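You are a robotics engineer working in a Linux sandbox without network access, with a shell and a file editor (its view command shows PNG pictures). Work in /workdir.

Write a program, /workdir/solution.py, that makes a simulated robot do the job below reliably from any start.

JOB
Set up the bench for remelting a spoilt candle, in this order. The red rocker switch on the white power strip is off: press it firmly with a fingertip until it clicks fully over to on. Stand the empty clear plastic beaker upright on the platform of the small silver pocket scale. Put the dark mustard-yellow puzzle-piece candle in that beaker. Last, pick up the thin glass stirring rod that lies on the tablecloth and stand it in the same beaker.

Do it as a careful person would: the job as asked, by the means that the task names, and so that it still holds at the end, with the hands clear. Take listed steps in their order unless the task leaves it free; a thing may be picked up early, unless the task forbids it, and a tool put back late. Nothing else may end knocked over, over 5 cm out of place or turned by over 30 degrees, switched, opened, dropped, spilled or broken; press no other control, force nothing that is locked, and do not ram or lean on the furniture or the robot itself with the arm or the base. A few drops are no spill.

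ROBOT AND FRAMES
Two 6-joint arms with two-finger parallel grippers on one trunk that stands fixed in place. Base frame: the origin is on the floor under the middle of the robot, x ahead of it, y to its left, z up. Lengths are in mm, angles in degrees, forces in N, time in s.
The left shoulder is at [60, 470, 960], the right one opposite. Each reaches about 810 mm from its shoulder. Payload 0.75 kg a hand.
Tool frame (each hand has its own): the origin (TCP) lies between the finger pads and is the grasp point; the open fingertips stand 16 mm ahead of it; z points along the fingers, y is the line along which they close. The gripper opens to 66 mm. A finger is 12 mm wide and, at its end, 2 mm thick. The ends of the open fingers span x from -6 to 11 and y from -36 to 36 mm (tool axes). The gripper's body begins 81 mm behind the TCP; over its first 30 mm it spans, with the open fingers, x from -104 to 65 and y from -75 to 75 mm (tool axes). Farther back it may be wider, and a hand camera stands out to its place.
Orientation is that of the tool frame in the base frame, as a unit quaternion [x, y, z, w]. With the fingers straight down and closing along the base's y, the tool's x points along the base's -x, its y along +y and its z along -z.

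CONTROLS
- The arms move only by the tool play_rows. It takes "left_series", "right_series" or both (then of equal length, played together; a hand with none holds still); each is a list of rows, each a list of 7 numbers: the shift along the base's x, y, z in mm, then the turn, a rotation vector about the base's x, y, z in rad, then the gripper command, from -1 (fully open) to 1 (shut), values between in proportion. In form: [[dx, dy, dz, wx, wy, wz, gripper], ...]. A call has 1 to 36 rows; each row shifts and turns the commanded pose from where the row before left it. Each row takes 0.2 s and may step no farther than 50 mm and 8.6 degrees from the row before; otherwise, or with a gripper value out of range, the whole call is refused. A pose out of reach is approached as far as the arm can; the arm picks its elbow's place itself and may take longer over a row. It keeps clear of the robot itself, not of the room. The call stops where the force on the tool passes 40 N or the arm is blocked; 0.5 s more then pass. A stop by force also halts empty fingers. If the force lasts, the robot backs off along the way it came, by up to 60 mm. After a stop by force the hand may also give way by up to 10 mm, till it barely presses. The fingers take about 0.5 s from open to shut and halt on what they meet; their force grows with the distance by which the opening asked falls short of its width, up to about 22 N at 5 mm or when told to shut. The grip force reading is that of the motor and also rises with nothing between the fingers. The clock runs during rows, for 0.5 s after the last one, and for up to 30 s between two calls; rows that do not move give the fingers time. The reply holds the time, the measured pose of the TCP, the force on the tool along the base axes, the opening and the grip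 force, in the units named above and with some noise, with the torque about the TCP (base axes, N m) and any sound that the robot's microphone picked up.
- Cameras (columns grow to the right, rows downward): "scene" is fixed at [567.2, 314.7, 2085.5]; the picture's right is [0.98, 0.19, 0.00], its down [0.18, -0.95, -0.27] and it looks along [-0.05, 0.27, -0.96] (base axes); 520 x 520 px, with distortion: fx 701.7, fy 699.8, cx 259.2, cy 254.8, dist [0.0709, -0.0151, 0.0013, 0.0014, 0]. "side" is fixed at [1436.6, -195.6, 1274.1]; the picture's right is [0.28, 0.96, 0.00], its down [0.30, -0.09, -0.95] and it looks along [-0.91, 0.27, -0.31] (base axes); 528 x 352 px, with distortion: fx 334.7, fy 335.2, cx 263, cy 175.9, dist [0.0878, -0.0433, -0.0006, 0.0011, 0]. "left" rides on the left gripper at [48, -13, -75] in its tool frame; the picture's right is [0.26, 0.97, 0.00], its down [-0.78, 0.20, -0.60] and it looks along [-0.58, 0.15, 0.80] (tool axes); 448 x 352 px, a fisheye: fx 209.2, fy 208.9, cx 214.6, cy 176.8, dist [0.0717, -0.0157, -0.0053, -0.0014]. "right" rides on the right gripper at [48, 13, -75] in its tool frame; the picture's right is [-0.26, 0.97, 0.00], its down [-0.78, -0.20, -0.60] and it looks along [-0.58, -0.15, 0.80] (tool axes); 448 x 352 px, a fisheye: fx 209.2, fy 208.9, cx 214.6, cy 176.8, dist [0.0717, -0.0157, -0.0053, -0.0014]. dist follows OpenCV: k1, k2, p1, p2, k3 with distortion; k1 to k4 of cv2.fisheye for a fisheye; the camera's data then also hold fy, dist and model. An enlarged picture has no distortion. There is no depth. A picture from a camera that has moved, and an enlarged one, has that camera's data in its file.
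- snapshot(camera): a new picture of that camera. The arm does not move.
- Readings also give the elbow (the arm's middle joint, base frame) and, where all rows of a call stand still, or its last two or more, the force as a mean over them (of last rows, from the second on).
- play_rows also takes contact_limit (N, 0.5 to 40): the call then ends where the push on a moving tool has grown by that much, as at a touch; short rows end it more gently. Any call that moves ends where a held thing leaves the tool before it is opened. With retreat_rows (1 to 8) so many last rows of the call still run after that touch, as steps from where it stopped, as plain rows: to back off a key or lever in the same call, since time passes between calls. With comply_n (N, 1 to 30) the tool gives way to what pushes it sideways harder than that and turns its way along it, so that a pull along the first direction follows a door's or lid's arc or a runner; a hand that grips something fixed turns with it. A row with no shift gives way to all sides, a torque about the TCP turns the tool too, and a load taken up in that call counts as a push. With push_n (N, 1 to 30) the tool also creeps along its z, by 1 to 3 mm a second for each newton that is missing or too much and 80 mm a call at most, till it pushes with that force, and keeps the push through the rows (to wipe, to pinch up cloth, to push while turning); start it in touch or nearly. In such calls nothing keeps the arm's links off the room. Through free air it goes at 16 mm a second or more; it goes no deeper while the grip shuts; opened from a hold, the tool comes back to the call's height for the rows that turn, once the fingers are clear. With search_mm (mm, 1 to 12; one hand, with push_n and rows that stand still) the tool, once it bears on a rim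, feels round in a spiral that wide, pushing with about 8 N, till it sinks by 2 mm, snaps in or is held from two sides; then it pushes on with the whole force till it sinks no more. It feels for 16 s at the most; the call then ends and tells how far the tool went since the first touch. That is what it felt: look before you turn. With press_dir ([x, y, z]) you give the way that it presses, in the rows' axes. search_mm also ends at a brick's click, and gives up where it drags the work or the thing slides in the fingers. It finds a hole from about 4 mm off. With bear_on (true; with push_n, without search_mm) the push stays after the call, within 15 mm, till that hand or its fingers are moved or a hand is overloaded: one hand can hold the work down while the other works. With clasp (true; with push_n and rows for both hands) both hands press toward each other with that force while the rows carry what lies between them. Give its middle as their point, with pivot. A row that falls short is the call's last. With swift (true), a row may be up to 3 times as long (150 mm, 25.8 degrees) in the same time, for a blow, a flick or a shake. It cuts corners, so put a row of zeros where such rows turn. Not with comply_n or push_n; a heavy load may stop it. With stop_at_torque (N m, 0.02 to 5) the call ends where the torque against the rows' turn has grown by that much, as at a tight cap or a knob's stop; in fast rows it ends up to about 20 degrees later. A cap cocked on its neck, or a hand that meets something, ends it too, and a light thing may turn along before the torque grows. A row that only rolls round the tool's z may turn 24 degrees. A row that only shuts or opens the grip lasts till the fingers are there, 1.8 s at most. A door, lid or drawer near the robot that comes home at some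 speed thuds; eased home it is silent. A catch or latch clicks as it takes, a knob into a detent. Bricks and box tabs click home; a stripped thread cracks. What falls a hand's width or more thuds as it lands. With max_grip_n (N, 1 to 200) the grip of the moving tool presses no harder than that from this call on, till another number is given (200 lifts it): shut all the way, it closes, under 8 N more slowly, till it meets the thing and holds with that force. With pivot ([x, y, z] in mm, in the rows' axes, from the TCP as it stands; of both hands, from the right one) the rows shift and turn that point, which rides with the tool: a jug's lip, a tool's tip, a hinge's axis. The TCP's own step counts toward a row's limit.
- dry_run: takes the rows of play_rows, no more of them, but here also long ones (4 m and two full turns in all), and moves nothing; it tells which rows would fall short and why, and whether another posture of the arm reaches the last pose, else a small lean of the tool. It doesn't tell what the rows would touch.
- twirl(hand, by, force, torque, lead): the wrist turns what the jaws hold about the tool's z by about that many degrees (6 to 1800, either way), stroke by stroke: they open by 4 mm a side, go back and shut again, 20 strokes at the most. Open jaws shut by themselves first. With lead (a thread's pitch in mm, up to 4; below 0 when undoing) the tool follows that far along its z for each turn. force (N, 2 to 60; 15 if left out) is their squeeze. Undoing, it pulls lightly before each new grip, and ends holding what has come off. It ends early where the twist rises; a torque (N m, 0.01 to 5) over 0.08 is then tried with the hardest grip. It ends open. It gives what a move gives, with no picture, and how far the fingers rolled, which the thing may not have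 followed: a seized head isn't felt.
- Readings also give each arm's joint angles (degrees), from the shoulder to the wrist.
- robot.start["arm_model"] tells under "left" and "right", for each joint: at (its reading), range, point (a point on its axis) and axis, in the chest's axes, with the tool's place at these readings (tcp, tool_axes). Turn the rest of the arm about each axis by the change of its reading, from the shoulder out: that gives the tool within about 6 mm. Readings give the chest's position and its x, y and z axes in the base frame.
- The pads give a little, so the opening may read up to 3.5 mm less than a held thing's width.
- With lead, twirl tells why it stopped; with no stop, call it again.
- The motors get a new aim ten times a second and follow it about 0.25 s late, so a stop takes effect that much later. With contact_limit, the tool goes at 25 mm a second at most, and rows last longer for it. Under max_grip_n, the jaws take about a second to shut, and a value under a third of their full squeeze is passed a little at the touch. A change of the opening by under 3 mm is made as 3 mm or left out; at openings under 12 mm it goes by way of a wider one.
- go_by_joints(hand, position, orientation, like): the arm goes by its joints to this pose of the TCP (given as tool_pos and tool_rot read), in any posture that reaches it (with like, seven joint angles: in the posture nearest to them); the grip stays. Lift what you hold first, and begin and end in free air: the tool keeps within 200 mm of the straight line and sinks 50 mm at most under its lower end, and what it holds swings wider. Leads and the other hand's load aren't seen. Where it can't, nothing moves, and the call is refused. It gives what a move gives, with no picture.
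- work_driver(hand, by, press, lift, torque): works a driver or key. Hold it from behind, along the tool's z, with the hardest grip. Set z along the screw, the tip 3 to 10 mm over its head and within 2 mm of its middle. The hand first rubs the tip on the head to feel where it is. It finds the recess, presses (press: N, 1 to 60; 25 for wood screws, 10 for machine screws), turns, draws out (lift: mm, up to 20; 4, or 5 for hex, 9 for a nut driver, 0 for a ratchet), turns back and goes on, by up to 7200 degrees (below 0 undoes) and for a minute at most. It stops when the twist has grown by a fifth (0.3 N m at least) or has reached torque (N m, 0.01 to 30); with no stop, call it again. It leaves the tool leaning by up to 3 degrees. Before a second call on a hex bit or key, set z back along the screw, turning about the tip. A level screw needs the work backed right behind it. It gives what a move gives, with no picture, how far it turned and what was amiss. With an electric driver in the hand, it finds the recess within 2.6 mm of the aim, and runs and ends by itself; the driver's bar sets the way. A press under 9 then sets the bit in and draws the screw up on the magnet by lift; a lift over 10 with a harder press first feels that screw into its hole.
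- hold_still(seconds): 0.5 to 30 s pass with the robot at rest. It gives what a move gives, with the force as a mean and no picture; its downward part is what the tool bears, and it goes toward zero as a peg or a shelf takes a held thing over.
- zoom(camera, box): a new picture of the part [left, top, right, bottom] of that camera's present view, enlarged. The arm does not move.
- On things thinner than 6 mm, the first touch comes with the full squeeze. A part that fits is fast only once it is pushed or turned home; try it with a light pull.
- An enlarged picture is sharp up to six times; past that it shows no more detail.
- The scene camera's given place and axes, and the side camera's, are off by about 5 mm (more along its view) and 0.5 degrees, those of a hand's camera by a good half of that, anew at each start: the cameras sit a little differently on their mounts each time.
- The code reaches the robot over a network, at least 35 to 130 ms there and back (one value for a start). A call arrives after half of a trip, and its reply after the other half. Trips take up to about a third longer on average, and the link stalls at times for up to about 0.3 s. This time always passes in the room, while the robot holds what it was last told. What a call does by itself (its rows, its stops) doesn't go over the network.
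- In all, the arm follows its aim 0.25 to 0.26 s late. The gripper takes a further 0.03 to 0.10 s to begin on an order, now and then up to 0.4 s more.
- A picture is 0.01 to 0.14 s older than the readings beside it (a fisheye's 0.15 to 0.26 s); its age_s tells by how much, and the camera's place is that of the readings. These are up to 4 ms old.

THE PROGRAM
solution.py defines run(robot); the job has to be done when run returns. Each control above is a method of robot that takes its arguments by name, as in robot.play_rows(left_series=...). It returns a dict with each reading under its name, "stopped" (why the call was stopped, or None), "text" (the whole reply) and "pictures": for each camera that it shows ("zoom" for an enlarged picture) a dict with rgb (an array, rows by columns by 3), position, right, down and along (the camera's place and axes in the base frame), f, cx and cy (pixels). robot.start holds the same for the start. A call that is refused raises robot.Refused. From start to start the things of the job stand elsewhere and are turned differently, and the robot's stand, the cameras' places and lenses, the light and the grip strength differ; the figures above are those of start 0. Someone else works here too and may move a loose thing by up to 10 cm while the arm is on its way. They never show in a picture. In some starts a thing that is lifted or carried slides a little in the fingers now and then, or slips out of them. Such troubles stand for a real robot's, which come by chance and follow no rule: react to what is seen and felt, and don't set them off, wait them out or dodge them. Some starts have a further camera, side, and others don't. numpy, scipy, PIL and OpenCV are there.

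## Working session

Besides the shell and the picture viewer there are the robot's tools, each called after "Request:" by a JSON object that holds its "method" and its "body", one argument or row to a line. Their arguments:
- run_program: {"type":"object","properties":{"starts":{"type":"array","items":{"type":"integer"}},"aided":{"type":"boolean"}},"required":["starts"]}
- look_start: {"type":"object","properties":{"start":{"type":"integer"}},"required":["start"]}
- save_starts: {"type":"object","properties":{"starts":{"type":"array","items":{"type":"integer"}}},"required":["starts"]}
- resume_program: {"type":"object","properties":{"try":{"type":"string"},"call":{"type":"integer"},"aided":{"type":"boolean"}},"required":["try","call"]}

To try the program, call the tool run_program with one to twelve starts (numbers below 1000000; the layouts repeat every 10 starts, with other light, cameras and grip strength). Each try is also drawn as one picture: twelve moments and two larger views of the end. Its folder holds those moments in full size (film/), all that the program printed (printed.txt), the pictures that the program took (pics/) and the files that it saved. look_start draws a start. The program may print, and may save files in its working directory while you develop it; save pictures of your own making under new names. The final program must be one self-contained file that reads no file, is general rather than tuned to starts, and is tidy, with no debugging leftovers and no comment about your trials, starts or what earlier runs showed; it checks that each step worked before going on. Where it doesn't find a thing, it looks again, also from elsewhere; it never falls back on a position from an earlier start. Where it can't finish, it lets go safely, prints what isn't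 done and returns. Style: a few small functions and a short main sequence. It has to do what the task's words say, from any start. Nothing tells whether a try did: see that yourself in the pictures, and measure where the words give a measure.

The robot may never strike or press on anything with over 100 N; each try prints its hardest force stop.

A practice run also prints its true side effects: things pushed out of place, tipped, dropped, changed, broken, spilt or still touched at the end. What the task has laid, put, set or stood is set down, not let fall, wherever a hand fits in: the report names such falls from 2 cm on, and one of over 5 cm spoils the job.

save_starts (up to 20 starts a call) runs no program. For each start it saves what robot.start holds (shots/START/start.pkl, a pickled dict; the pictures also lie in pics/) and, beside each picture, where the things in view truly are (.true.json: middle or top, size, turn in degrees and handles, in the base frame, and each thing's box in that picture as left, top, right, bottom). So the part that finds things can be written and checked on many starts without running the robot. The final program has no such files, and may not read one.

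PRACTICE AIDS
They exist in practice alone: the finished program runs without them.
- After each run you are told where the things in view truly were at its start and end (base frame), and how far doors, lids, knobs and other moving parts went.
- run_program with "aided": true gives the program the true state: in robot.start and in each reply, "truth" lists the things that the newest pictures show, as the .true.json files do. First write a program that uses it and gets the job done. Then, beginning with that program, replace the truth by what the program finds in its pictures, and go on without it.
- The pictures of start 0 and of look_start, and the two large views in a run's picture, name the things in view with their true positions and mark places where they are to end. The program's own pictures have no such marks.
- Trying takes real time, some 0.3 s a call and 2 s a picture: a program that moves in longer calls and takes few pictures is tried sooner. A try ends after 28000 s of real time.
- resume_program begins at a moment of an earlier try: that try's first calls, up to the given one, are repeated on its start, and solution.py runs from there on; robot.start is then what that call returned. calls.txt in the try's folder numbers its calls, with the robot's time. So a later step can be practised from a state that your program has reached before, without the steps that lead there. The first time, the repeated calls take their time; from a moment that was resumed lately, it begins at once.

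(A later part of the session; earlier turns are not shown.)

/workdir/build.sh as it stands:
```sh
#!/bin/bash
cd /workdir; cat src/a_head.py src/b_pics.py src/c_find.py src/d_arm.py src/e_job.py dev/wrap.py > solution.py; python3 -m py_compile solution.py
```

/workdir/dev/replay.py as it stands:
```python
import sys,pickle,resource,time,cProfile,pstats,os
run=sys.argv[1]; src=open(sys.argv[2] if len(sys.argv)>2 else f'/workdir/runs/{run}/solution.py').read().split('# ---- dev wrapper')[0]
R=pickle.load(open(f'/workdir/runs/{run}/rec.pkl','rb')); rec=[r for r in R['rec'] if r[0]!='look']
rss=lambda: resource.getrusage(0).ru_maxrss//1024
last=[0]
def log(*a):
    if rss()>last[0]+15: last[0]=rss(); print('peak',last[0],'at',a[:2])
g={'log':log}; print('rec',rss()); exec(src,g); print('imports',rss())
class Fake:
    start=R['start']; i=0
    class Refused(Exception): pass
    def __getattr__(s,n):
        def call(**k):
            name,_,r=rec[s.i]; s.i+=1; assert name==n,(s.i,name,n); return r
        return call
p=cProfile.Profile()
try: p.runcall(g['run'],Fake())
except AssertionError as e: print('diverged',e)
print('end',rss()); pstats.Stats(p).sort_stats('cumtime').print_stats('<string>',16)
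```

Request:
{"method": "run_program", "body": {
  "starts": [40,41,43,48,49],
  "aided": true
}}

```text
start 40: the program ran to its end; ended at 8 s after 12 calls; force stops 0; side effects: none; picture: runs/017_start40/film.png
truly, at the start (base frame, mm): power strip switch middle [464.0, 836.0, 790.0], turned to -12.0 degrees (shut -12.0, open 12.0); plastic beaker middle [734.0, 498.0, 805.0], turned -144.0 degrees; scale platform top [625.0, 653.0, 777.0], turned -45.0 degrees; puzzle piece candle middle [616.0, 418.0, 782.0], turned 100.0 degrees; glass stirring rod middle [491.0, 463.0, 762.0], turned -45.0 degrees; wax beaker top [734.0, 498.0, 764.0], turned -144.0 degrees
truly, at the end (base frame, mm): power strip switch middle [464.0, 836.0, 790.0], turned to -12.0 degrees (shut -12.0, open 12.0); plastic beaker middle [734.0, 498.0, 805.0], turned -144.0 degrees; scale platform top [625.0, 653.0, 777.0], turned -45.0 degrees; puzzle piece candle middle [616.0, 418.0, 782.0], turned 100.0 degrees; glass stirring rod middle [491.0, 463.0, 762.0], turned -45.0 degrees; wax beaker top [734.0, 498.0, 764.0], turned -144.0 degrees
truly, parts that move: power strip switch turns from -12 (shut) to 12 (open) degrees: -12 at the start, -12 to -12 on the way, -12 at the end
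68, in press_switch
    switch, side = bench.find(SWITCH), -1 if len(bench.presses) % 3 == 2 else 1
                   ~~~~~~~~~~^^^^^^^^
  File "solution.py", line 726, in find
    thing = kind.finder(pic, near, reach)
  File "solution.py", line 277, in find_switch
    (x, y), (a, b), yaw = cv2.minAreaRect(np.float32(points[blob][:, :2]))
                          ~~~~~~~~~~~~~~~^^^^^^^^^^^^^^^^^^^^^^^^^^^^^^^^^
cv2.error: OpenCV(4.12.0) /io/opencv/modules/imgproc/src/convhull.cpp:143: error: (-215:Assertion failed) total >= 0 && (depth == CV_32F || depth == CV_32S) in function 'convexHull'

start 41: the program ran to its end; ended at 8 s after 12 calls; force stops 0; side effects: none; picture: runs/017_start41/film.png
truly, at the start (base frame, mm): power strip switch middle [519.0, 263.0, 790.0], turned to -12.0 degrees (shut -12.0, open 12.0); plastic beaker middle [398.0, -105.0, 805.0], turned -34.0 degrees; scale platform top [504.0, 20.0, 777.0], turned -90.0 degrees; puzzle piece candle middle [312.0, -108.0, 782.0], turned 60.0 degrees; glass stirring rod middle [275.0, -20.0, 762.0], turned -90.0 degrees; wax beaker top [398.0, -105.0, 764.0], turned -34.0 degrees; tare key middle [440.0, 6.0, 775.0], slid to -0.0 (shut 0.0, open 2.0); scale power key middle [440.0, 34.0, 775.0], slid to -0.0 (shut 0.0, open 2.0); pocket scale middle [480.0, 20.0, 768.0], turned -90.0 degrees; paper tissue middle [573.0, -187.0, 762.0], its own corners [[595.0, -142.0, 760.0], [591.0, -141.0, 761.0], [590.0, -141.0, 761.0], [594.0, -143.0, 762.0]], 29% lying open; paper tissue middle [574.0, -202.0, 765.0], its own corners [[588.0, -154.0, 762.0], [584.0, -153.0, 762.0], [584.0, -154.0, 763.0], [588.0, -155.0, 764.0]], 28% lying open; paper tissue middle [581.0, -213.0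, 767.0], its own corners [[585.0, -164.0, 766.0], [581.0, -164.0, 766.0], [581.0, -164.0, 767.0], [585.0, -164.0, 767.0]], 29% lying open; hot plate cord middle [538.0, 207.0, 749.0]; power strip middle [563.0, 263.0, 774.0], turned -90.0 degrees; hot plate plug middle [600.0, 263.0, 790.0], turned -90.0 degrees; empty tealight tin middle [663.0, 302.0, 847.0], turned -74.0 degrees
truly, at the end (base frame, mm): power strip switch middle [519.0, 263.0, 790.0], turned to -12.0 degrees (shut -12.0, open 12.0); plastic beaker middle [398.0, -105.0, 805.0], turned -34.0 degrees; scale platform top [504.0, 20.0, 777.0], turned -90.0 degrees; puzzle piece candle middle [312.0, -108.0, 782.0], turned 60.0 degrees; glass stirring rod middle [275.0, -20.0, 762.0], turned -90.0 degrees; wax beaker top [398.0, -105.0, 764.0], turned -34.0 degrees
truly, parts that move: power strip switch turns from -12 (shut) to 12 (open) degrees: -12 at the start, -12 to -12 on the way, -12 at the end; tare key slides from 0 (shut) to 2 (open) mm: -0 at the start, -0 to -0 on the way, -0 at the end; scale power key slides from 0 (shut) to 2 (open) mm: -0 at the start, -0 to -0 on the way, -0 at the end
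68, in press_switch
    switch, side = bench.find(SWITCH), -1 if len(bench.presses) % 3 == 2 else 1
                   ~~~~~~~~~~^^^^^^^^
  File "solution.py", line 726, in find
    thing = kind.finder(pic, near, reach)
  File "solution.py", line 277, in find_switch
    (x, y), (a, b), yaw = cv2.minAreaRect(np.float32(points[blob][:, :2]))
                          ~~~~~~~~~~~~~~~^^^^^^^^^^^^^^^^^^^^^^^^^^^^^^^^^
cv2.error: OpenCV(4.12.0) /io/opencv/modules/imgproc/src/convhull.cpp:143: error: (-215:Assertion failed) total >= 0 && (depth == CV_32F || depth == CV_32S) in function 'convexHull'

start 43: the program ran to its end; ended at 8 s after 12 calls; force stops 0; side effects: none; picture: runs/017_start43/film.png
truly, at the start (base frame, mm): power strip switch middle [519.0, 263.0, 790.0], turned to -12.0 degrees (shut -12.0, open 12.0); plastic beaker middle [474.0, -96.0, 805.0], turned -159.0 degrees; scale platform top [504.0, 20.0, 777.0], turned -90.0 degrees; puzzle piece candle middle [454.0, -178.0, 782.0], turned 109.0 degrees; glass stirring rod middle [275.0, -20.0, 762.0], turned -90.0 degrees; wax beaker top [474.0, -96.0, 764.0], turned -159.0 degrees; tare key middle [440.0, 6.0, 775.0], slid to -0.0 (shut 0.0, open 2.0); scale power key middle [440.0, 34.0, 775.0], slid to -0.0 (shut 0.0, open 2.0); pocket scale middle [480.0, 20.0, 768.0], turned -90.0 degrees; paper tissue middle [573.0, -187.0, 762.0], its own corners [[595.0, -142.0, 760.0], [591.0, -141.0, 761.0], [590.0, -141.0, 761.0], [594.0, -143.0, 762.0]], 29% lying open; paper tissue middle [574.0, -202.0, 765.0], its own corners [[588.0, -154.0, 762.0], [584.0, -153.0, 762.0], [584.0, -154.0, 763.0], [588.0, -155.0, 764.0]], 28% lying open; paper tissue middle [581.0,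 -213.0, 767.0], its own corners [[585.0, -164.0, 766.0], [581.0, -164.0, 766.0], [581.0, -164.0, 767.0], [585.0, -164.0, 767.0]], 29% lying open; wood slice coaster middle [664.0, -51.0, 765.0], turned -50.0 degrees; hot plate cord middle [538.0, 207.0, 749.0]; power strip middle [563.0, 263.0, 774.0], turned -90.0 degrees; wicked tealight tin middle [675.0, -167.0, 770.0], turned 126.0 degrees
truly, at the end (base frame, mm): power strip switch middle [519.0, 263.0, 790.0], turned to -12.0 degrees (shut -12.0, open 12.0); plastic beaker middle [474.0, -96.0, 805.0], turned -159.0 degrees; scale platform top [504.0, 20.0, 777.0], turned -90.0 degrees; puzzle piece candle middle [454.0, -178.0, 782.0], turned 109.0 degrees; glass stirring rod middle [275.0, -20.0, 762.0], turned -90.0 degrees; wax beaker top [474.0, -96.0, 764.0], turned -159.0 degrees
truly, parts that move: power strip switch turns from -12 (shut) to 12 (open) degrees: -12 at the start, -12 to -12 on the way, -12 at the end; tare key slides from 0 (shut) to 2 (open) mm: -0 at the start, -0 to -0 on the way, -0 at the end; scale power key slides from 0 (shut) to 2 (open) mm: -0 at the start, -0 to -0 on the way, -0 at the end
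68, in press_switch
    switch, side = bench.find(SWITCH), -1 if len(bench.presses) % 3 == 2 else 1
                   ~~~~~~~~~~^^^^^^^^
  File "solution.py", line 726, in find
    thing = kind.finder(pic, near, reach)
  File "solution.py", line 277, in find_switch
    (x, y), (a, b), yaw = cv2.minAreaRect(np.float32(points[blob][:, :2]))
                          ~~~~~~~~~~~~~~~^^^^^^^^^^^^^^^^^^^^^^^^^^^^^^^^^
cv2.error: OpenCV(4.12.0) /io/opencv/modules/imgproc/src/convhull.cpp:143: error: (-215:Assertion failed) total >= 0 && (depth == CV_32F || depth == CV_32S) in function 'convexHull'

start 48: the program ran to its end; ended at 8 s after 12 calls; force stops 0; side effects: none; picture: runs/017_start48/film.png
truly, at the start (base frame, mm): power strip switch middle [519.0, 313.0, 790.0], turned to -12.0 degrees (shut -12.0, open 12.0); plastic beaker middle [447.0, -80.0, 805.0], turned -80.0 degrees; scale platform top [504.0, 70.0, 777.0], turned -90.0 degrees; puzzle piece candle middle [364.0, -68.0, 782.0], turned -172.0 degrees; glass stirring rod middle [275.0, 30.0, 762.0], turned -90.0 degrees; wax beaker top [447.0, -80.0, 764.0], turned -80.0 degrees; tare key middle [440.0, 56.0, 775.0], slid to -0.0 (shut 0.0, open 2.0); scale power key middle [440.0, 84.0, 775.0], slid to -0.0 (shut 0.0, open 2.0); pocket scale middle [480.0, 70.0, 768.0], turned -90.0 degrees; paper tissue middle [574.0, -152.0, 765.0], its own corners [[588.0, -104.0, 762.0], [584.0, -103.0, 762.0], [584.0, -104.0, 763.0], [588.0, -105.0, 764.0]], 28% lying open; paper tissue middle [573.0, -137.0, 762.0], its own corners [[595.0, -92.0, 760.0], [591.0, -91.0, 761.0], [590.0, -91.0, 761.0], [594.0, -93.0, 762.0]], 29% lying open; paper tissue middle [581.0, -163.0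, 767.0], its own corners [[585.0, -114.0, 766.0], [581.0, -114.0, 766.0], [581.0, -114.0, 767.0], [585.0, -114.0, 767.0]], 29% lying open; hot plate cord middle [538.0, 257.0, 749.0]; power strip middle [563.0, 313.0, 774.0], turned -90.0 degrees; hot plate plug middle [600.0, 313.0, 790.0], turned -90.0 degrees; empty tealight tin middle [663.0, 352.0, 847.0], turned -74.0 degrees
truly, at the end (base frame, mm): power strip switch middle [519.0, 313.0, 790.0], turned to -12.0 degrees (shut -12.0, open 12.0); plastic beaker middle [447.0, -80.0, 805.0], turned -80.0 degrees; scale platform top [504.0, 70.0, 777.0], turned -90.0 degrees; puzzle piece candle middle [364.0, -68.0, 782.0], turned -172.0 degrees; glass stirring rod middle [275.0, 30.0, 762.0], turned -90.0 degrees; wax beaker top [447.0, -80.0, 764.0], turned -80.0 degrees
truly, parts that move: power strip switch turns from -12 (shut) to 12 (open) degrees: -12 at the start, -12 to -12 on the way, -12 at the end; tare key slides from 0 (shut) to 2 (open) mm: -0 at the start, -0 to -0 on the way, -0 at the end; scale power key slides from 0 (shut) to 2 (open) mm: -0 at the start, -0 to -0 on the way, -0 at the end
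68, in press_switch
    switch, side = bench.find(SWITCH), -1 if len(bench.presses) % 3 == 2 else 1
                   ~~~~~~~~~~^^^^^^^^
  File "solution.py", line 726, in find
    thing = kind.finder(pic, near, reach)
  File "solution.py", line 277, in find_switch
    (x, y), (a, b), yaw = cv2.minAreaRect(np.float32(points[blob][:, :2]))
                          ~~~~~~~~~~~~~~~^^^^^^^^^^^^^^^^^^^^^^^^^^^^^^^^^
cv2.error: OpenCV(4.12.0) /io/opencv/modules/imgproc/src/convhull.cpp:143: error: (-215:Assertion failed) total >= 0 && (depth == CV_32F || depth == CV_32S) in function 'convexHull'

start 49: the program ran to its end; ended at 8 s after 12 calls; force stops 0; side effects: none; picture: runs/017_start49/film.png
truly, at the start (base frame, mm): power strip switch middle [569.0, 413.0, 790.0], turned to -12.0 degrees (shut -12.0, open 12.0); plastic beaker middle [451.0, -29.0, 805.0], turned -170.0 degrees; scale platform top [554.0, 170.0, 777.0], turned -90.0 degrees; puzzle piece candle middle [379.0, 196.0, 782.0], turned -137.0 degrees; glass stirring rod middle [325.0, 130.0, 762.0], turned -90.0 degrees; wax beaker top [451.0, -29.0, 764.0], turned -170.0 degrees; tare key middle [490.0, 156.0, 775.0], slid to -0.0 (shut 0.0, open 2.0); scale power key middle [490.0, 184.0, 775.0], slid to -0.0 (shut 0.0, open 2.0); pocket scale middle [530.0, 170.0, 768.0], turned -90.0 degrees; paper tissue middle [623.0, -37.0, 762.0], its own corners [[645.0, 8.0, 760.0], [641.0, 9.0, 761.0], [640.0, 9.0, 761.0], [644.0, 7.0, 762.0]], 29% lying open; paper tissue middle [624.0, -52.0, 765.0], its own corners [[638.0, -4.0, 762.0], [634.0, -4.0, 762.0], [634.0, -4.0, 763.0], [638.0, -5.0, 764.0]], 28% lying open; paper tissue middle [631.0, -64.0, 767.0], its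 own corners [[635.0, -14.0, 766.0], [631.0, -14.0, 766.0], [631.0, -14.0, 767.0], [635.0, -15.0, 767.0]], 29% lying open
truly, at the end (base frame, mm): power strip switch middle [569.0, 413.0, 790.0], turned to -12.0 degrees (shut -12.0, open 12.0); plastic beaker middle [451.0, -29.0, 805.0], turned -170.0 degrees; scale platform top [554.0, 170.0, 777.0], turned -90.0 degrees; puzzle piece candle middle [379.0, 196.0, 782.0], turned -137.0 degrees; glass stirring rod middle [325.0, 130.0, 762.0], turned -90.0 degrees; wax beaker top [451.0, -29.0, 764.0], turned -170.0 degrees
truly, parts that move: power strip switch turns from -12 (shut) to 12 (open) degrees: -12 at the start, -12 to -12 on the way, -12 at the end; tare key slides from 0 (shut) to 2 (open) mm: -0 at the start, -0 to -0 on the way, -0 at the end; scale power key slides from 0 (shut) to 2 (open) mm: -0 at the start, -0 to -0 on the way, -0 at the end
68, in press_switch
    switch, side = bench.find(SWITCH), -1 if len(bench.presses) % 3 == 2 else 1
                   ~~~~~~~~~~^^^^^^^^
  File "solution.py", line 726, in find
    thing = kind.finder(pic, near, reach)
  File "solution.py", line 277, in find_switch
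    (x, y), (a, b), yaw = cv2.minAreaRect(np.float32(points[blob][:, :2]))
                          ~~~~~~~~~~~~~~~^^^^^^^^^^^^^^^^^^^^^^^^^^^^^^^^^
cv2.error: OpenCV(4.12.0) /io/opencv/modules/imgproc/src/convhull.cpp:143: error: (-215:Assertion failed) total >= 0 && (depth == CV_32F || depth == CV_32S) in function 'convexHull'
```

```bash
cd /workdir && sed -i 's/cv2.minAreaRect(np.float32(points\[blob\]\[:, :2\]))/cv2.minAreaRect(points[blob, :2])/' src/c_find.py && ./build.sh && python3 dev/replay.py 016_start36 solution.py 2>&1 | head -40
```

```text
rec 87
imports 175
peak 335 at ('STEP', 'switch on the power strip')
peak 406 at ('find', 'scale')
peak 443 at ('find', 'beaker')
diverged (51, 'snapshot', 'play_rows')
end 443
         727218 function calls (708949 primitive calls) in 5.628 seconds

   Ordered by: cumulative time
   List reduced from 505 to 98 due to restriction <'<string>'>
   List reduced from 98 to 16 due to restriction <16>

   ncalls  tottime  percall  cumtime  percall filename:lineno(function)
        1    0.000    0.000    5.628    5.628 <string>:1065(run)
        6    0.000    0.000    4.283    0.714 <string>:1056(attempt)
        2    0.000    0.000    2.379    1.189 <string>:688(survey)
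        2    0.398    0.199    2.371    1.186 <string>:126(overhead)
        3    0.000    0.000    1.835    0.612 <string>:720(find)
        2    0.000    0.000    1.444    0.722 <string>:903(beaker_on_scale)
        4    0.000    0.000    1.435    0.359 <string>:1067(<genexpr>)
        1    0.000    0.000    1.426    1.426 <string>:910(beaker_is_placed)
       44    0.000    0.000    1.408    0.032 <string>:696(platform)
        1    0.000    0.000    1.408    1.408 <string>:300(find_scale)
        2    0.020    0.010    1.407    0.704 <string>:261(sweep)
        1    0.000    0.000    1.345    1.345 <string>:682(__init__)
        6    0.001    0.000    1.107    0.184 <string>:623(look)
        6    0.057    0.010    1.015    0.169 <string>:210(locate)
        1    0.000    0.000    1.014    1.014 <string>:866(press_switch)
       51    0.021    0.000    0.790    0.015 <string>:286(rate_scale)
```

Request:
{"method": "run_program", "body": {
  "starts": [40,41,43,48,49],
  "aided": true
}}

```text
start 40: the program ran to its end; ended at 196 s after 172 calls; force stops 0; side effects: none; picture: runs/018_start40/film.png
truly, at the start (base frame, mm): power strip switch middle [464.0, 836.0, 790.0], turned to -12.0 degrees (shut -12.0, open 12.0); plastic beaker middle [734.0, 498.0, 805.0], turned -144.0 degrees; scale platform top [625.0, 653.0, 777.0], turned -45.0 degrees; puzzle piece candle middle [616.0, 418.0, 782.0], turned 100.0 degrees; glass stirring rod middle [491.0, 463.0, 762.0], turned -45.0 degrees; wax beaker top [734.0, 498.0, 764.0], turned -144.0 degrees
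truly, at the end (base frame, mm): power strip switch middle [464.0, 836.0, 790.0], turned to 12.0 degrees (shut -12.0, open 12.0); plastic beaker middle [626.0, 652.0, 822.0], turned -160.0 degrees; scale platform top [625.0, 653.0, 777.0], turned -45.0 degrees; puzzle piece candle middle [632.0, 655.0, 803.0], turned -166.0 degrees; glass stirring rod middle [625.0, 674.0, 851.0], turned -38.0 degrees; wax beaker top [626.0, 652.0, 781.0], turned -160.0 degrees
truly, parts that move: power strip switch turns from -12 (shut) to 12 (open) degrees: -12 at the start, -12 to 12 on the way, 12 at the end; scale power key slides from 0 (shut) to 2 (open) mm: -0 at the start, -0 to -0 on the way, -0 at the end; tare key slides from 0 (shut) to 2 (open) mm: -0 at the start, -0 to -0 on the way, -0 at the end; heat dial turns from 0 (shut) to 180 (open) degrees: 0 at the start, 0 to 0 on the way, 0 at the end
Done.

start 41: the program ran to its end; ended at 198 s after 175 calls; force stops 0; side effects: none; picture: runs/018_start41/film.png
truly, at the start (base frame, mm): power strip switch middle [519.0, 263.0, 790.0], turned to -12.0 degrees (shut -12.0, open 12.0); plastic beaker middle [398.0, -105.0, 805.0], turned -34.0 degrees; scale platform top [504.0, 20.0, 777.0], turned -90.0 degrees; puzzle piece candle middle [312.0, -108.0, 782.0], turned 60.0 degrees; glass stirring rod middle [275.0, -20.0, 762.0], turned -90.0 degrees; wax beaker top [398.0, -105.0, 764.0], turned -34.0 degrees; tare key middle [440.0, 6.0, 775.0], slid to -0.0 (shut 0.0, open 2.0); scale power key middle [440.0, 34.0, 775.0], slid to -0.0 (shut 0.0, open 2.0); pocket scale middle [480.0, 20.0, 768.0], turned -90.0 degrees; paper tissue middle [573.0, -187.0, 762.0], its own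 corners [[595.0, -142.0, 760.0], [591.0, -141.0, 761.0], [590.0, -141.0, 761.0], [594.0, -143.0, 762.0]], 29% lying open; paper tissue middle [574.0, -202.0, 765.0], its own corners [[588.0, -154.0, 762.0], [584.0, -153.0, 762.0], [584.0, -154.0, 763.0], [588.0, -155.0, 764.0]], 28% lying open; paper tissue middle [581.0, -213.0, 767.0], its own corners [[585.0, -164.0, 766.0], [581.0, -164.0, 766.0], [581.0, -164.0, 767.0], [585.0, -164.0, 767.0]], 29% lying open; hot plate cord middle [538.0, 207.0, 749.0]; power strip middle [563.0, 263.0, 774.0], turned -90.0 degrees; hot plate plug middle [600.0, 263.0, 790.0], turned -90.0 degrees; empty tealight tin middle [663.0, 302.0, 847.0], turned -74.0 degrees
truly, at the end (base frame, mm): power strip switch middle [519.0, 263.0, 790.0], turned to 12.0 degrees (shut -12.0, open 12.0); plastic beaker middle [506.0, 23.0, 822.0], turned 9.0 degrees; scale platform top [504.0, 20.0, 777.0], turned -90.0 degrees; puzzle piece candle middle [513.0, 32.0, 803.0], turned 131.0 degrees; glass stirring rod middle [524.0, 24.0, 848.0], turned -79.0 degrees; wax beaker top [506.0, 23.0, 781.0], turned 9.0 degrees
truly, parts that move: power strip switch turns from -12 (shut) to 12 (open) degrees: -12 at the start, -12 to 12 on the way, 12 at the end; tare key slides from 0 (shut) to 2 (open) mm: -0 at the start, -0 to -0 on the way, -0 at the end; scale power key slides from 0 (shut) to 2 (open) mm: -0 at the start, -0 to -0 on the way, -0 at the end; heat dial turns from 0 (shut) to 180 (open) degrees: 0 at the start, 0 to 0 on the way, 0 at the end
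the beaker is no longer seen where it was
Done.

start 43: the program ran to its end; ended at 283 s after 238 calls; force stops 2, the hardest at 50 N; side effects: none; picture: runs/018_start43/film.png
truly, at the start (base frame, mm): power strip switch middle [519.0, 263.0, 790.0], turned to -12.0 degrees (shut -12.0, open 12.0); plastic beaker middle [474.0, -96.0, 805.0], turned -159.0 degrees; scale platform top [504.0, 20.0, 777.0], turned -90.0 degrees; puzzle piece candle middle [454.0, -178.0, 782.0], turned 109.0 degrees; glass stirring rod middle [275.0, -20.0, 762.0], turned -90.0 degrees; wax beaker top [474.0, -96.0, 764.0], turned -159.0 degrees; tare key middle [440.0, 6.0, 775.0], slid to -0.0 (shut 0.0, open 2.0); scale power key middle [440.0, 34.0, 775.0], slid to -0.0 (shut 0.0, open 2.0); pocket scale middle [480.0, 20.0, 768.0], turned -90.0 degrees; paper tissue middle [573.0, -187.0, 762.0], its own corners [[595.0, -142.0, 760.0], [591.0, -141.0, 761.0], [590.0, -141.0, 761.0], [594.0, -143.0, 762.0]], 29% lying open; paper tissue middle [574.0, -202.0, 765.0], its own corners [[588.0, -154.0, 762.0], [584.0, -153.0, 762.0], [584.0, -154.0, 763.0], [588.0, -155.0, 764.0]], 28% lying open; paper tissue middle [581.0, -213.0, 767.0], its own corners [[585.0, -164.0, 766.0], [581.0, -164.0, 766.0], [581.0, -164.0, 767.0], [585.0, -164.0, 767.0]], 29% lying open; wood slice coaster middle [664.0, -51.0, 765.0], turned -50.0 degrees; hot plate cord middle [538.0, 207.0, 749.0]; power strip middle [563.0, 263.0, 774.0], turned -90.0 degrees; wicked tealight tin middle [675.0, -167.0, 770.0], turned 126.0 degrees
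truly, at the end (base frame, mm): power strip switch middle [526.0, 260.0, 790.0], turned to 12.0 degrees (shut -12.0, open 12.0); plastic beaker middle [505.0, 21.0, 822.0], turned -134.0 degrees; scale platform top [504.0, 20.0, 777.0], turned -90.0 degrees; puzzle piece candle middle [501.0, 21.0, 803.0], turned -134.0 degrees; glass stirring rod middle [521.0, 28.0, 849.0], turned -93.0 degrees; wax beaker top [505.0, 21.0, 781.0], turned -134.0 degrees
truly, parts that move: power strip switch turns from -12 (shut) to 12 (open) degrees: -12 at the start, -12 to 12 on the way, 12 at the end; tare key slides from 0 (shut) to 2 (open) mm: -0 at the start, -0 to -0 on the way, -0 at the end; scale power key slides from 0 (shut) to 2 (open) mm: -0 at the start, -0 to -0 on the way, -0 at the end; heat dial turns from 0 (shut) to 180 (open) degrees: 0 at the start, 0 to 0 on the way, 0 at the end
the left arm was stopped (stopped in row 4 (left hand): the force on the tool passed its limit at 50 N (the readings are from after the stop); the commanded pose is now the measured one)
the rod is no longer seen where it was
the left arm was stopped (stopped in row 3 (left hand): the force on the tool passed its limit at 40 N (the readings are from after the stop); the commanded pose is now the measured one)
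Done.

start 48: the program ran to its end; ended at 178 s after 152 calls; force stops 0; side effects: none; picture: runs/018_start48/film.png
truly, at the start (base frame, mm): power strip switch middle [519.0, 313.0, 790.0], turned to -12.0 degrees (shut -12.0, open 12.0); plastic beaker middle [447.0, -80.0, 805.0], turned -80.0 degrees; scale platform top [504.0, 70.0, 777.0], turned -90.0 degrees; puzzle piece candle middle [364.0, -68.0, 782.0], turned -172.0 degrees; glass stirring rod middle [275.0, 30.0, 762.0], turned -90.0 degrees; wax beaker top [447.0, -80.0, 764.0], turned -80.0 degrees; tare key middle [440.0, 56.0, 775.0], slid to -0.0 (shut 0.0, open 2.0); scale power key middle [440.0, 84.0, 775.0], slid to -0.0 (shut 0.0, open 2.0); pocket scale middle [480.0, 70.0, 768.0], turned -90.0 degrees; paper tissue middle [574.0, -152.0, 765.0], its own corners [[588.0, -104.0, 762.0], [584.0, -103.0, 762.0], [584.0, -104.0, 763.0], [588.0, -105.0, 764.0]], 28% lying open; paper tissue middle [573.0, -137.0, 762.0], its own corners [[595.0, -92.0, 760.0], [591.0, -91.0, 761.0], [590.0, -91.0, 761.0], [594.0, -93.0, 762.0]], 29% lying open; paper tissue middle [581.0, -163.0, 767.0], its own corners [[585.0, -114.0, 766.0], [581.0, -114.0, 766.0], [581.0, -114.0, 767.0], [585.0, -114.0, 767.0]], 29% lying open; hot plate cord middle [538.0, 257.0, 749.0]; power strip middle [563.0, 313.0, 774.0], turned -90.0 degrees; hot plate plug middle [600.0, 313.0, 790.0], turned -90.0 degrees; empty tealight tin middle [663.0, 352.0, 847.0], turned -74.0 degrees
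truly, at the end (base frame, mm): power strip switch middle [519.0, 313.0, 790.0], turned to 12.0 degrees (shut -12.0, open 12.0); plastic beaker middle [505.0, 71.0, 822.0], turned -88.0 degrees; scale platform top [504.0, 70.0, 777.0], turned -90.0 degrees; puzzle piece candle middle [503.0, 68.0, 803.0], turned 142.0 degrees; glass stirring rod middle [521.0, 64.0, 849.0], turned -110.0 degrees; wax beaker top [505.0, 71.0, 781.0], turned -88.0 degrees
truly, parts that move: power strip switch turns from -12 (shut) to 12 (open) degrees: -12 at the start, -12 to 12 on the way, 12 at the end; tare key slides from 0 (shut) to 2 (open) mm: -0 at the start, -0 to -0 on the way, -0 at the end; scale power key slides from 0 (shut) to 2 (open) mm: -0 at the start, -0 to -0 on the way, -0 at the end; heat dial turns from 0 (shut) to 180 (open) degrees: 0 at the start, 0 to 0 on the way, 0 at the end
Done.

start 49: the program ran to its end; ended at 226 s after 203 calls; force stops 0; side effects: none; picture: runs/018_start49/film.png
truly, at the start (base frame, mm): power strip switch middle [569.0, 413.0, 790.0], turned to -12.0 degrees (shut -12.0, open 12.0); plastic beaker middle [451.0, -29.0, 805.0], turned -170.0 degrees; scale platform top [554.0, 170.0, 777.0], turned -90.0 degrees; puzzle piece candle middle [379.0, 196.0, 782.0], turned -137.0 degrees; glass stirring rod middle [325.0, 130.0, 762.0], turned -90.0 degrees; wax beaker top [451.0, -29.0, 764.0], turned -170.0 degrees; tare key middle [490.0, 156.0, 775.0], slid to -0.0 (shut 0.0, open 2.0); scale power key middle [490.0, 184.0, 775.0], slid to -0.0 (shut 0.0, open 2.0); pocket scale middle [530.0, 170.0, 768.0], turned -90.0 degrees; paper tissue middle [623.0, -37.0, 762.0], its own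 corners [[645.0, 8.0, 760.0], [641.0, 9.0, 761.0], [640.0, 9.0, 761.0], [644.0, 7.0, 762.0]], 29% lying open; paper tissue middle [624.0, -52.0, 765.0], its own corners [[638.0, -4.0, 762.0], [634.0, -4.0, 762.0], [634.0, -4.0, 763.0], [638.0, -5.0, 764.0]], 28% lying open; paper tissue middle [631.0, -64.0, 767.0], its own corners [[635.0, -14.0, 766.0], [631.0, -14.0, 766.0], [631.0, -14.0, 767.0], [635.0, -15.0, 767.0]], 29% lying open
truly, at the end (base frame, mm): power strip switch middle [569.0, 413.0, 790.0], turned to 12.0 degrees (shut -12.0, open 12.0); plastic beaker middle [554.0, 169.0, 822.0], turned -162.0 degrees; scale platform top [554.0, 170.0, 777.0], turned -90.0 degrees; puzzle piece candle middle [562.0, 169.0, 804.0], turned 149.0 degrees; glass stirring rod middle [572.0, 165.0, 849.0], turned -172.0 degrees; wax beaker top [554.0, 169.0, 781.0], turned -162.0 degrees
truly, parts that move: power strip switch turns from -12 (shut) to 12 (open) degrees: -12 at the start, -12 to 12 on the way, 12 at the end; tare key slides from 0 (shut) to 2 (open) mm: -0 at the start, -0 to -0 on the way, -0 at the end; scale power key slides from 0 (shut) to 2 (open) mm: -0 at the start, -0 to -0 on the way, -0 at the end; heat dial turns from 0 (shut) to 180 (open) degrees: 0 at the start, 0 to 0 on the way, 0 at the end
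the rod is no longer seen where it was
Done.
```

```bash
cd /workdir; grep -n "STEP\|TROUBLE\|stopped" runs/018_start43/log.txt | cut -c1-200; sed -n 1,45p runs/018_start43/log.txt | cut -c1-210
```

```text
3:STEP switch on the power strip
35:STEP stand the beaker on the scale
71:STEP put the candle in the beaker
114:STEP stand the rod in the beaker
161:STEP stand the rod in the beaker
173:  #203 t=210 l n=3 tip [533.9 286.4 788. ] lag [0. 0. 0.] ang [-180.1  -18.7    1. ] F [ 3.2 -2.2  4.2] w 26.1 stopped in row 4 (left hand): the force on the tool passed its limit at 50 N (the rea
174:TROUBLE the left arm was stopped (stopped in row 4 (left hand): the force on the tool passed its limit at 50 N (the readings are from after the stop); the commanded pose is now the measured one)
183:STEP stand the rod in the beaker
196:TROUBLE the rod is no longer seen where it was
205:STEP stand the rod in the beaker
219:  #249 t=272 l n=3 tip [539.  284.1 788.9] lag [0. 0. 0.] ang [-180.3  -17.6    0.6] F [ 5.1 -2.1  2.7] w 26.1 stopped in row 3 (left hand): the force on the tool passed its limit at 40 N (the rea
220:TROUBLE the left arm was stopped (stopped in row 3 (left hand): the force on the tool passed its limit at 40 N (the readings are from after the stop); the commanded pose is now the measured one)
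  #1 t=3 l n=11 tip [ 241.2  450.6 1099.2] lag [ 1.2 -0.5  4.2] ang [ 0.1 -0.  -0.5] F [10.9 -2.9  7.6] w 65.9 
  #2 t=6 r n=13 tip [ 241.9 -450.2 1101.6] lag [2.  0.9 6.6] ang [-0.1 -0.2  0.5] F [8.5 2.8 5.4] w 65.9 
STEP switch on the power strip
find switch Thing(at=array([507.6, 260.4, 793. ]), yaw=360.0, score=0.6880081442183092)
  #13 t=12 l n=13 tip [482.  206.7 945.5] lag [-1.7  2.1  0.5] ang [-31.8  -0.2  -0.6] F [-20.7  12.3  -7.3] w 65.9 
fingers left [ 3.2 -4.  28.4] 21.17
  look #16 sure=True jump [-9.5 -2.5 -2. ] [-1.5  0.7  1.2] tip [472.4 204.2 943.5] q [31.6, 30.0, 0.0, 65.5, 0.7, 84.8, -0.2]
  #17 t=14 l n=7 tip [493.2 227.3 943.7] lag [-4.2  0.3 -1.1] ang [-4.4 -0.1 -0.5] F [-20.9  10.3  -5.4] w 65.9 
fingers left [ 4.3 -2.1 15. ] 0.37
  look #20 sure=True jump [-1.1  1.1 -0.5] [-0.1 -0.3 -0. ] tip [489.6 226.5 944.3] q [28.9, 31.2, 0.0, 63.5, -1.1, 85.4, 23.3]
  #21 t=18 l n=11 tip [465.3 186.3 945.7] lag [-3.4  3.2  0.6] ang [-59.8  -0.2  -1.4] F [-20.4  15.3  -6.8] w 65.9 
fingers left [ 3.1 -1.3 14.8] 0.36
  look #24 sure=True jump [ 0.7 -2.2  0.3] [0.2 0.1 0. ] tip [467.3 183.5 946.1] q [34.4, 32.9, 0.0, 60.3, -0.5, 88.2, -26.6]
  #25 t=22 l n=17 tip [509.  254.7 859.1] lag [-3.7  1.4  3.6] ang [ 0.2 15.2 -0.9] F [ 3.8 -2.6  6.2] w 0.0 
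  look #27 sure=True jump [1.2 1.5 1.8] [-0.3  0.2 -0.2] tip [510.3 256.2 860.9] q [27.8, 26.6, 0.0, 89.6, -9.7, 50.5, 31.6]
  #28 t=24 l n=2 tip [509.4 255.3 829.3] lag [-3.1  2.7  5.3] ang [-0.1 15.2 -0.5] F [ 4.  -2.2  6.1] w 0.0 
  #29 t=25 l n=2 tip [508.8 255.  811.2] lag [-6.7  5.   0.6] ang [-0.1 14.4  0. ] F [-13.5   7.6   3.6] w 0.0 
  #30 t=26 l n=1 tip [513.1 251.8 811.2] lag [-6.3  4.5  0.6] ang [-0.1 14.7 -0.1] F [-15.5   9.6   1.3] w 0.0 
  look #32 sure=False jump [0. 0. 0.] [0. 0. 0.] tip [513.1 251.8 811.2] q [28.4, 32.5, 0.0, 90.1, -11.7, 45.1, 33.8]
sight switch Thing(at=array([507.2, 260.9, 793. ]), yaw=8.130102157592773, score=0.6509458115382882) was [507.6 260.4 793. ] 360.0 located False
  #34 t=27 l n=1 tip [513.2 251.7 811. ] lag [-5.4  3.3  3.7] ang [-0.1 14.7 -0.1] F [-5.1  3.   4.8] w 0.0 
  #35 t=28 l n=1 tip [514.7 250.8 809.6] lag [-3.   1.1  5.5] ang [-0.2 15.1 -0.3] F [ 2.4 -1.8  5.8] w 0.0 
  #36 t=29 l n=1 tip [511.7 253.  805.2] lag [-3.5  1.1  2.7] ang [-0.2 15.  -0.2] F [ 5.8 -3.6  4.5] w 0.0 
  #37 t=30 l n=1 tip [511.6 253.3 804.9] lag [-4.1  1.4 -0.2] ang [-0.2 14.9 -0.2] F [ 1.1 -0.9  1.7] w 0.0 
  #38 t=31 l n=1 tip [510.6 254.3 804.7] lag [-5.6  2.7 -3.4] ang [-0.2 14.6  0. ] F [-5.3  2.1 -0.7] w 0.0 
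  #39 t=32 l n=2 tip [512.4 253.  799.9] lag [-3.9  1.4  3.8] ang [-0.3 15.  -0.2] F [-0.7 -0.5  5.8] w 0.0 
  #40 t=33 l n=1 tip [513.5 252.7 797.4] lag [-2.9  1.2  6.3] ang [-0.3 15.3 -0.4] F [ 3.  -2.   7.4] w 0.0 
  #41 t=34 l n=1 tip [514.1 252.1 793.3] lag [-2.3  0.6  7.1] ang [-0.2 15.3 -0.5] F [ 2.  -1.4  8.1] w 0.0  heard: click
  #42 t=35 l n=1 tip [515.2 251.5 793.2] lag [-1.3 -0.  11. ] ang [-0.1 15.7 -0.7] F [ 1.8 -3.3 11.7] w 0.0 
  #43 t=36 l n=5 tip [523.  247.4 821.8] lag [ -7.4   2.4 -16.3] ang [-0.2 18.9 -2.2] F [17.  -9.7 -4.5] w 0.0 
  #44 t=38 l n=2 tip [526.1 246.7 834.6] lag [ -7.1   3.1 -17.9] ang [-0.3 20.2 -2.7] F [10.4 -6.  -6.9] w 0.0 
  #45 t=42 l n=16 tip [ 246.3  448.6 1097.4] lag [ 2.5 -0.5  4.2] ang [-0.8  0.6 -0.4] F [ 9.6 -2.1  6.1] w 0.0 
find scale Thing(at=array([493.1,  18.9, 777. ], dtype=float32), yaw=180, score=0.9285706281661987)
on scale None [493.1  18.9 777. ]
STEP stand the beaker on the scale
on scale None [493.1  18.9 777. ]
find beaker Thing(at=array([462.1, -97.1, 760. ], dtype=float32), yaw=0, score=0.41444498)
way beaker 6.62 7.9 right [42.8 30.  -7. ] [-19.5  27.6  74. ] goal [-29.5  16.4  74. ] giver 0.36 right taker 4.76 left
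  #56 t=48 r n=13 tip [ 539.7 -330.1  949.8] lag [ 0.2 -1.4  4.8] ang [16.  -0.3  1. ] F [-21.4  -6.5  -4.6] w 65.9 
fingers right [-1.6 -1.1 21.9] 0.46
  look #59 sure=True jump [-17.6   1.3   5.1] [ 3.1 -0.5  1.6] tip [ 525.9 -328.7  948.9] q [15.8, 30.5, 0.0, 63.8, 1.0, 86.0, -0.3]
  #60 t=51 r n=7 tip [ 530.4 -305.3  947.9] lag [-0.7 -1.4  2.9] ang [44.3 -0.4  1.6] F [-23.1  -7.8  -5.8] w 65.9 
fingers right [-1.2 -1.5 22.2] 0.46
  look #63 sure=True jump [-0.4 -0.6 -0.5] [ 0.1  0.1 -0. ] tip [ 530.1 -306.5  947.1] q [19.2, 35.2, 0.0, 56.0, -1.5, 91.1, -23.3]
  #64 t=54 r n=11 tip [441.6 -76.7 913.5] lag [ 1.2 -0.4  8.4] ang [42.4 28.3 -6.2] F [2.4 2.1 6. ] w 28.1 
```

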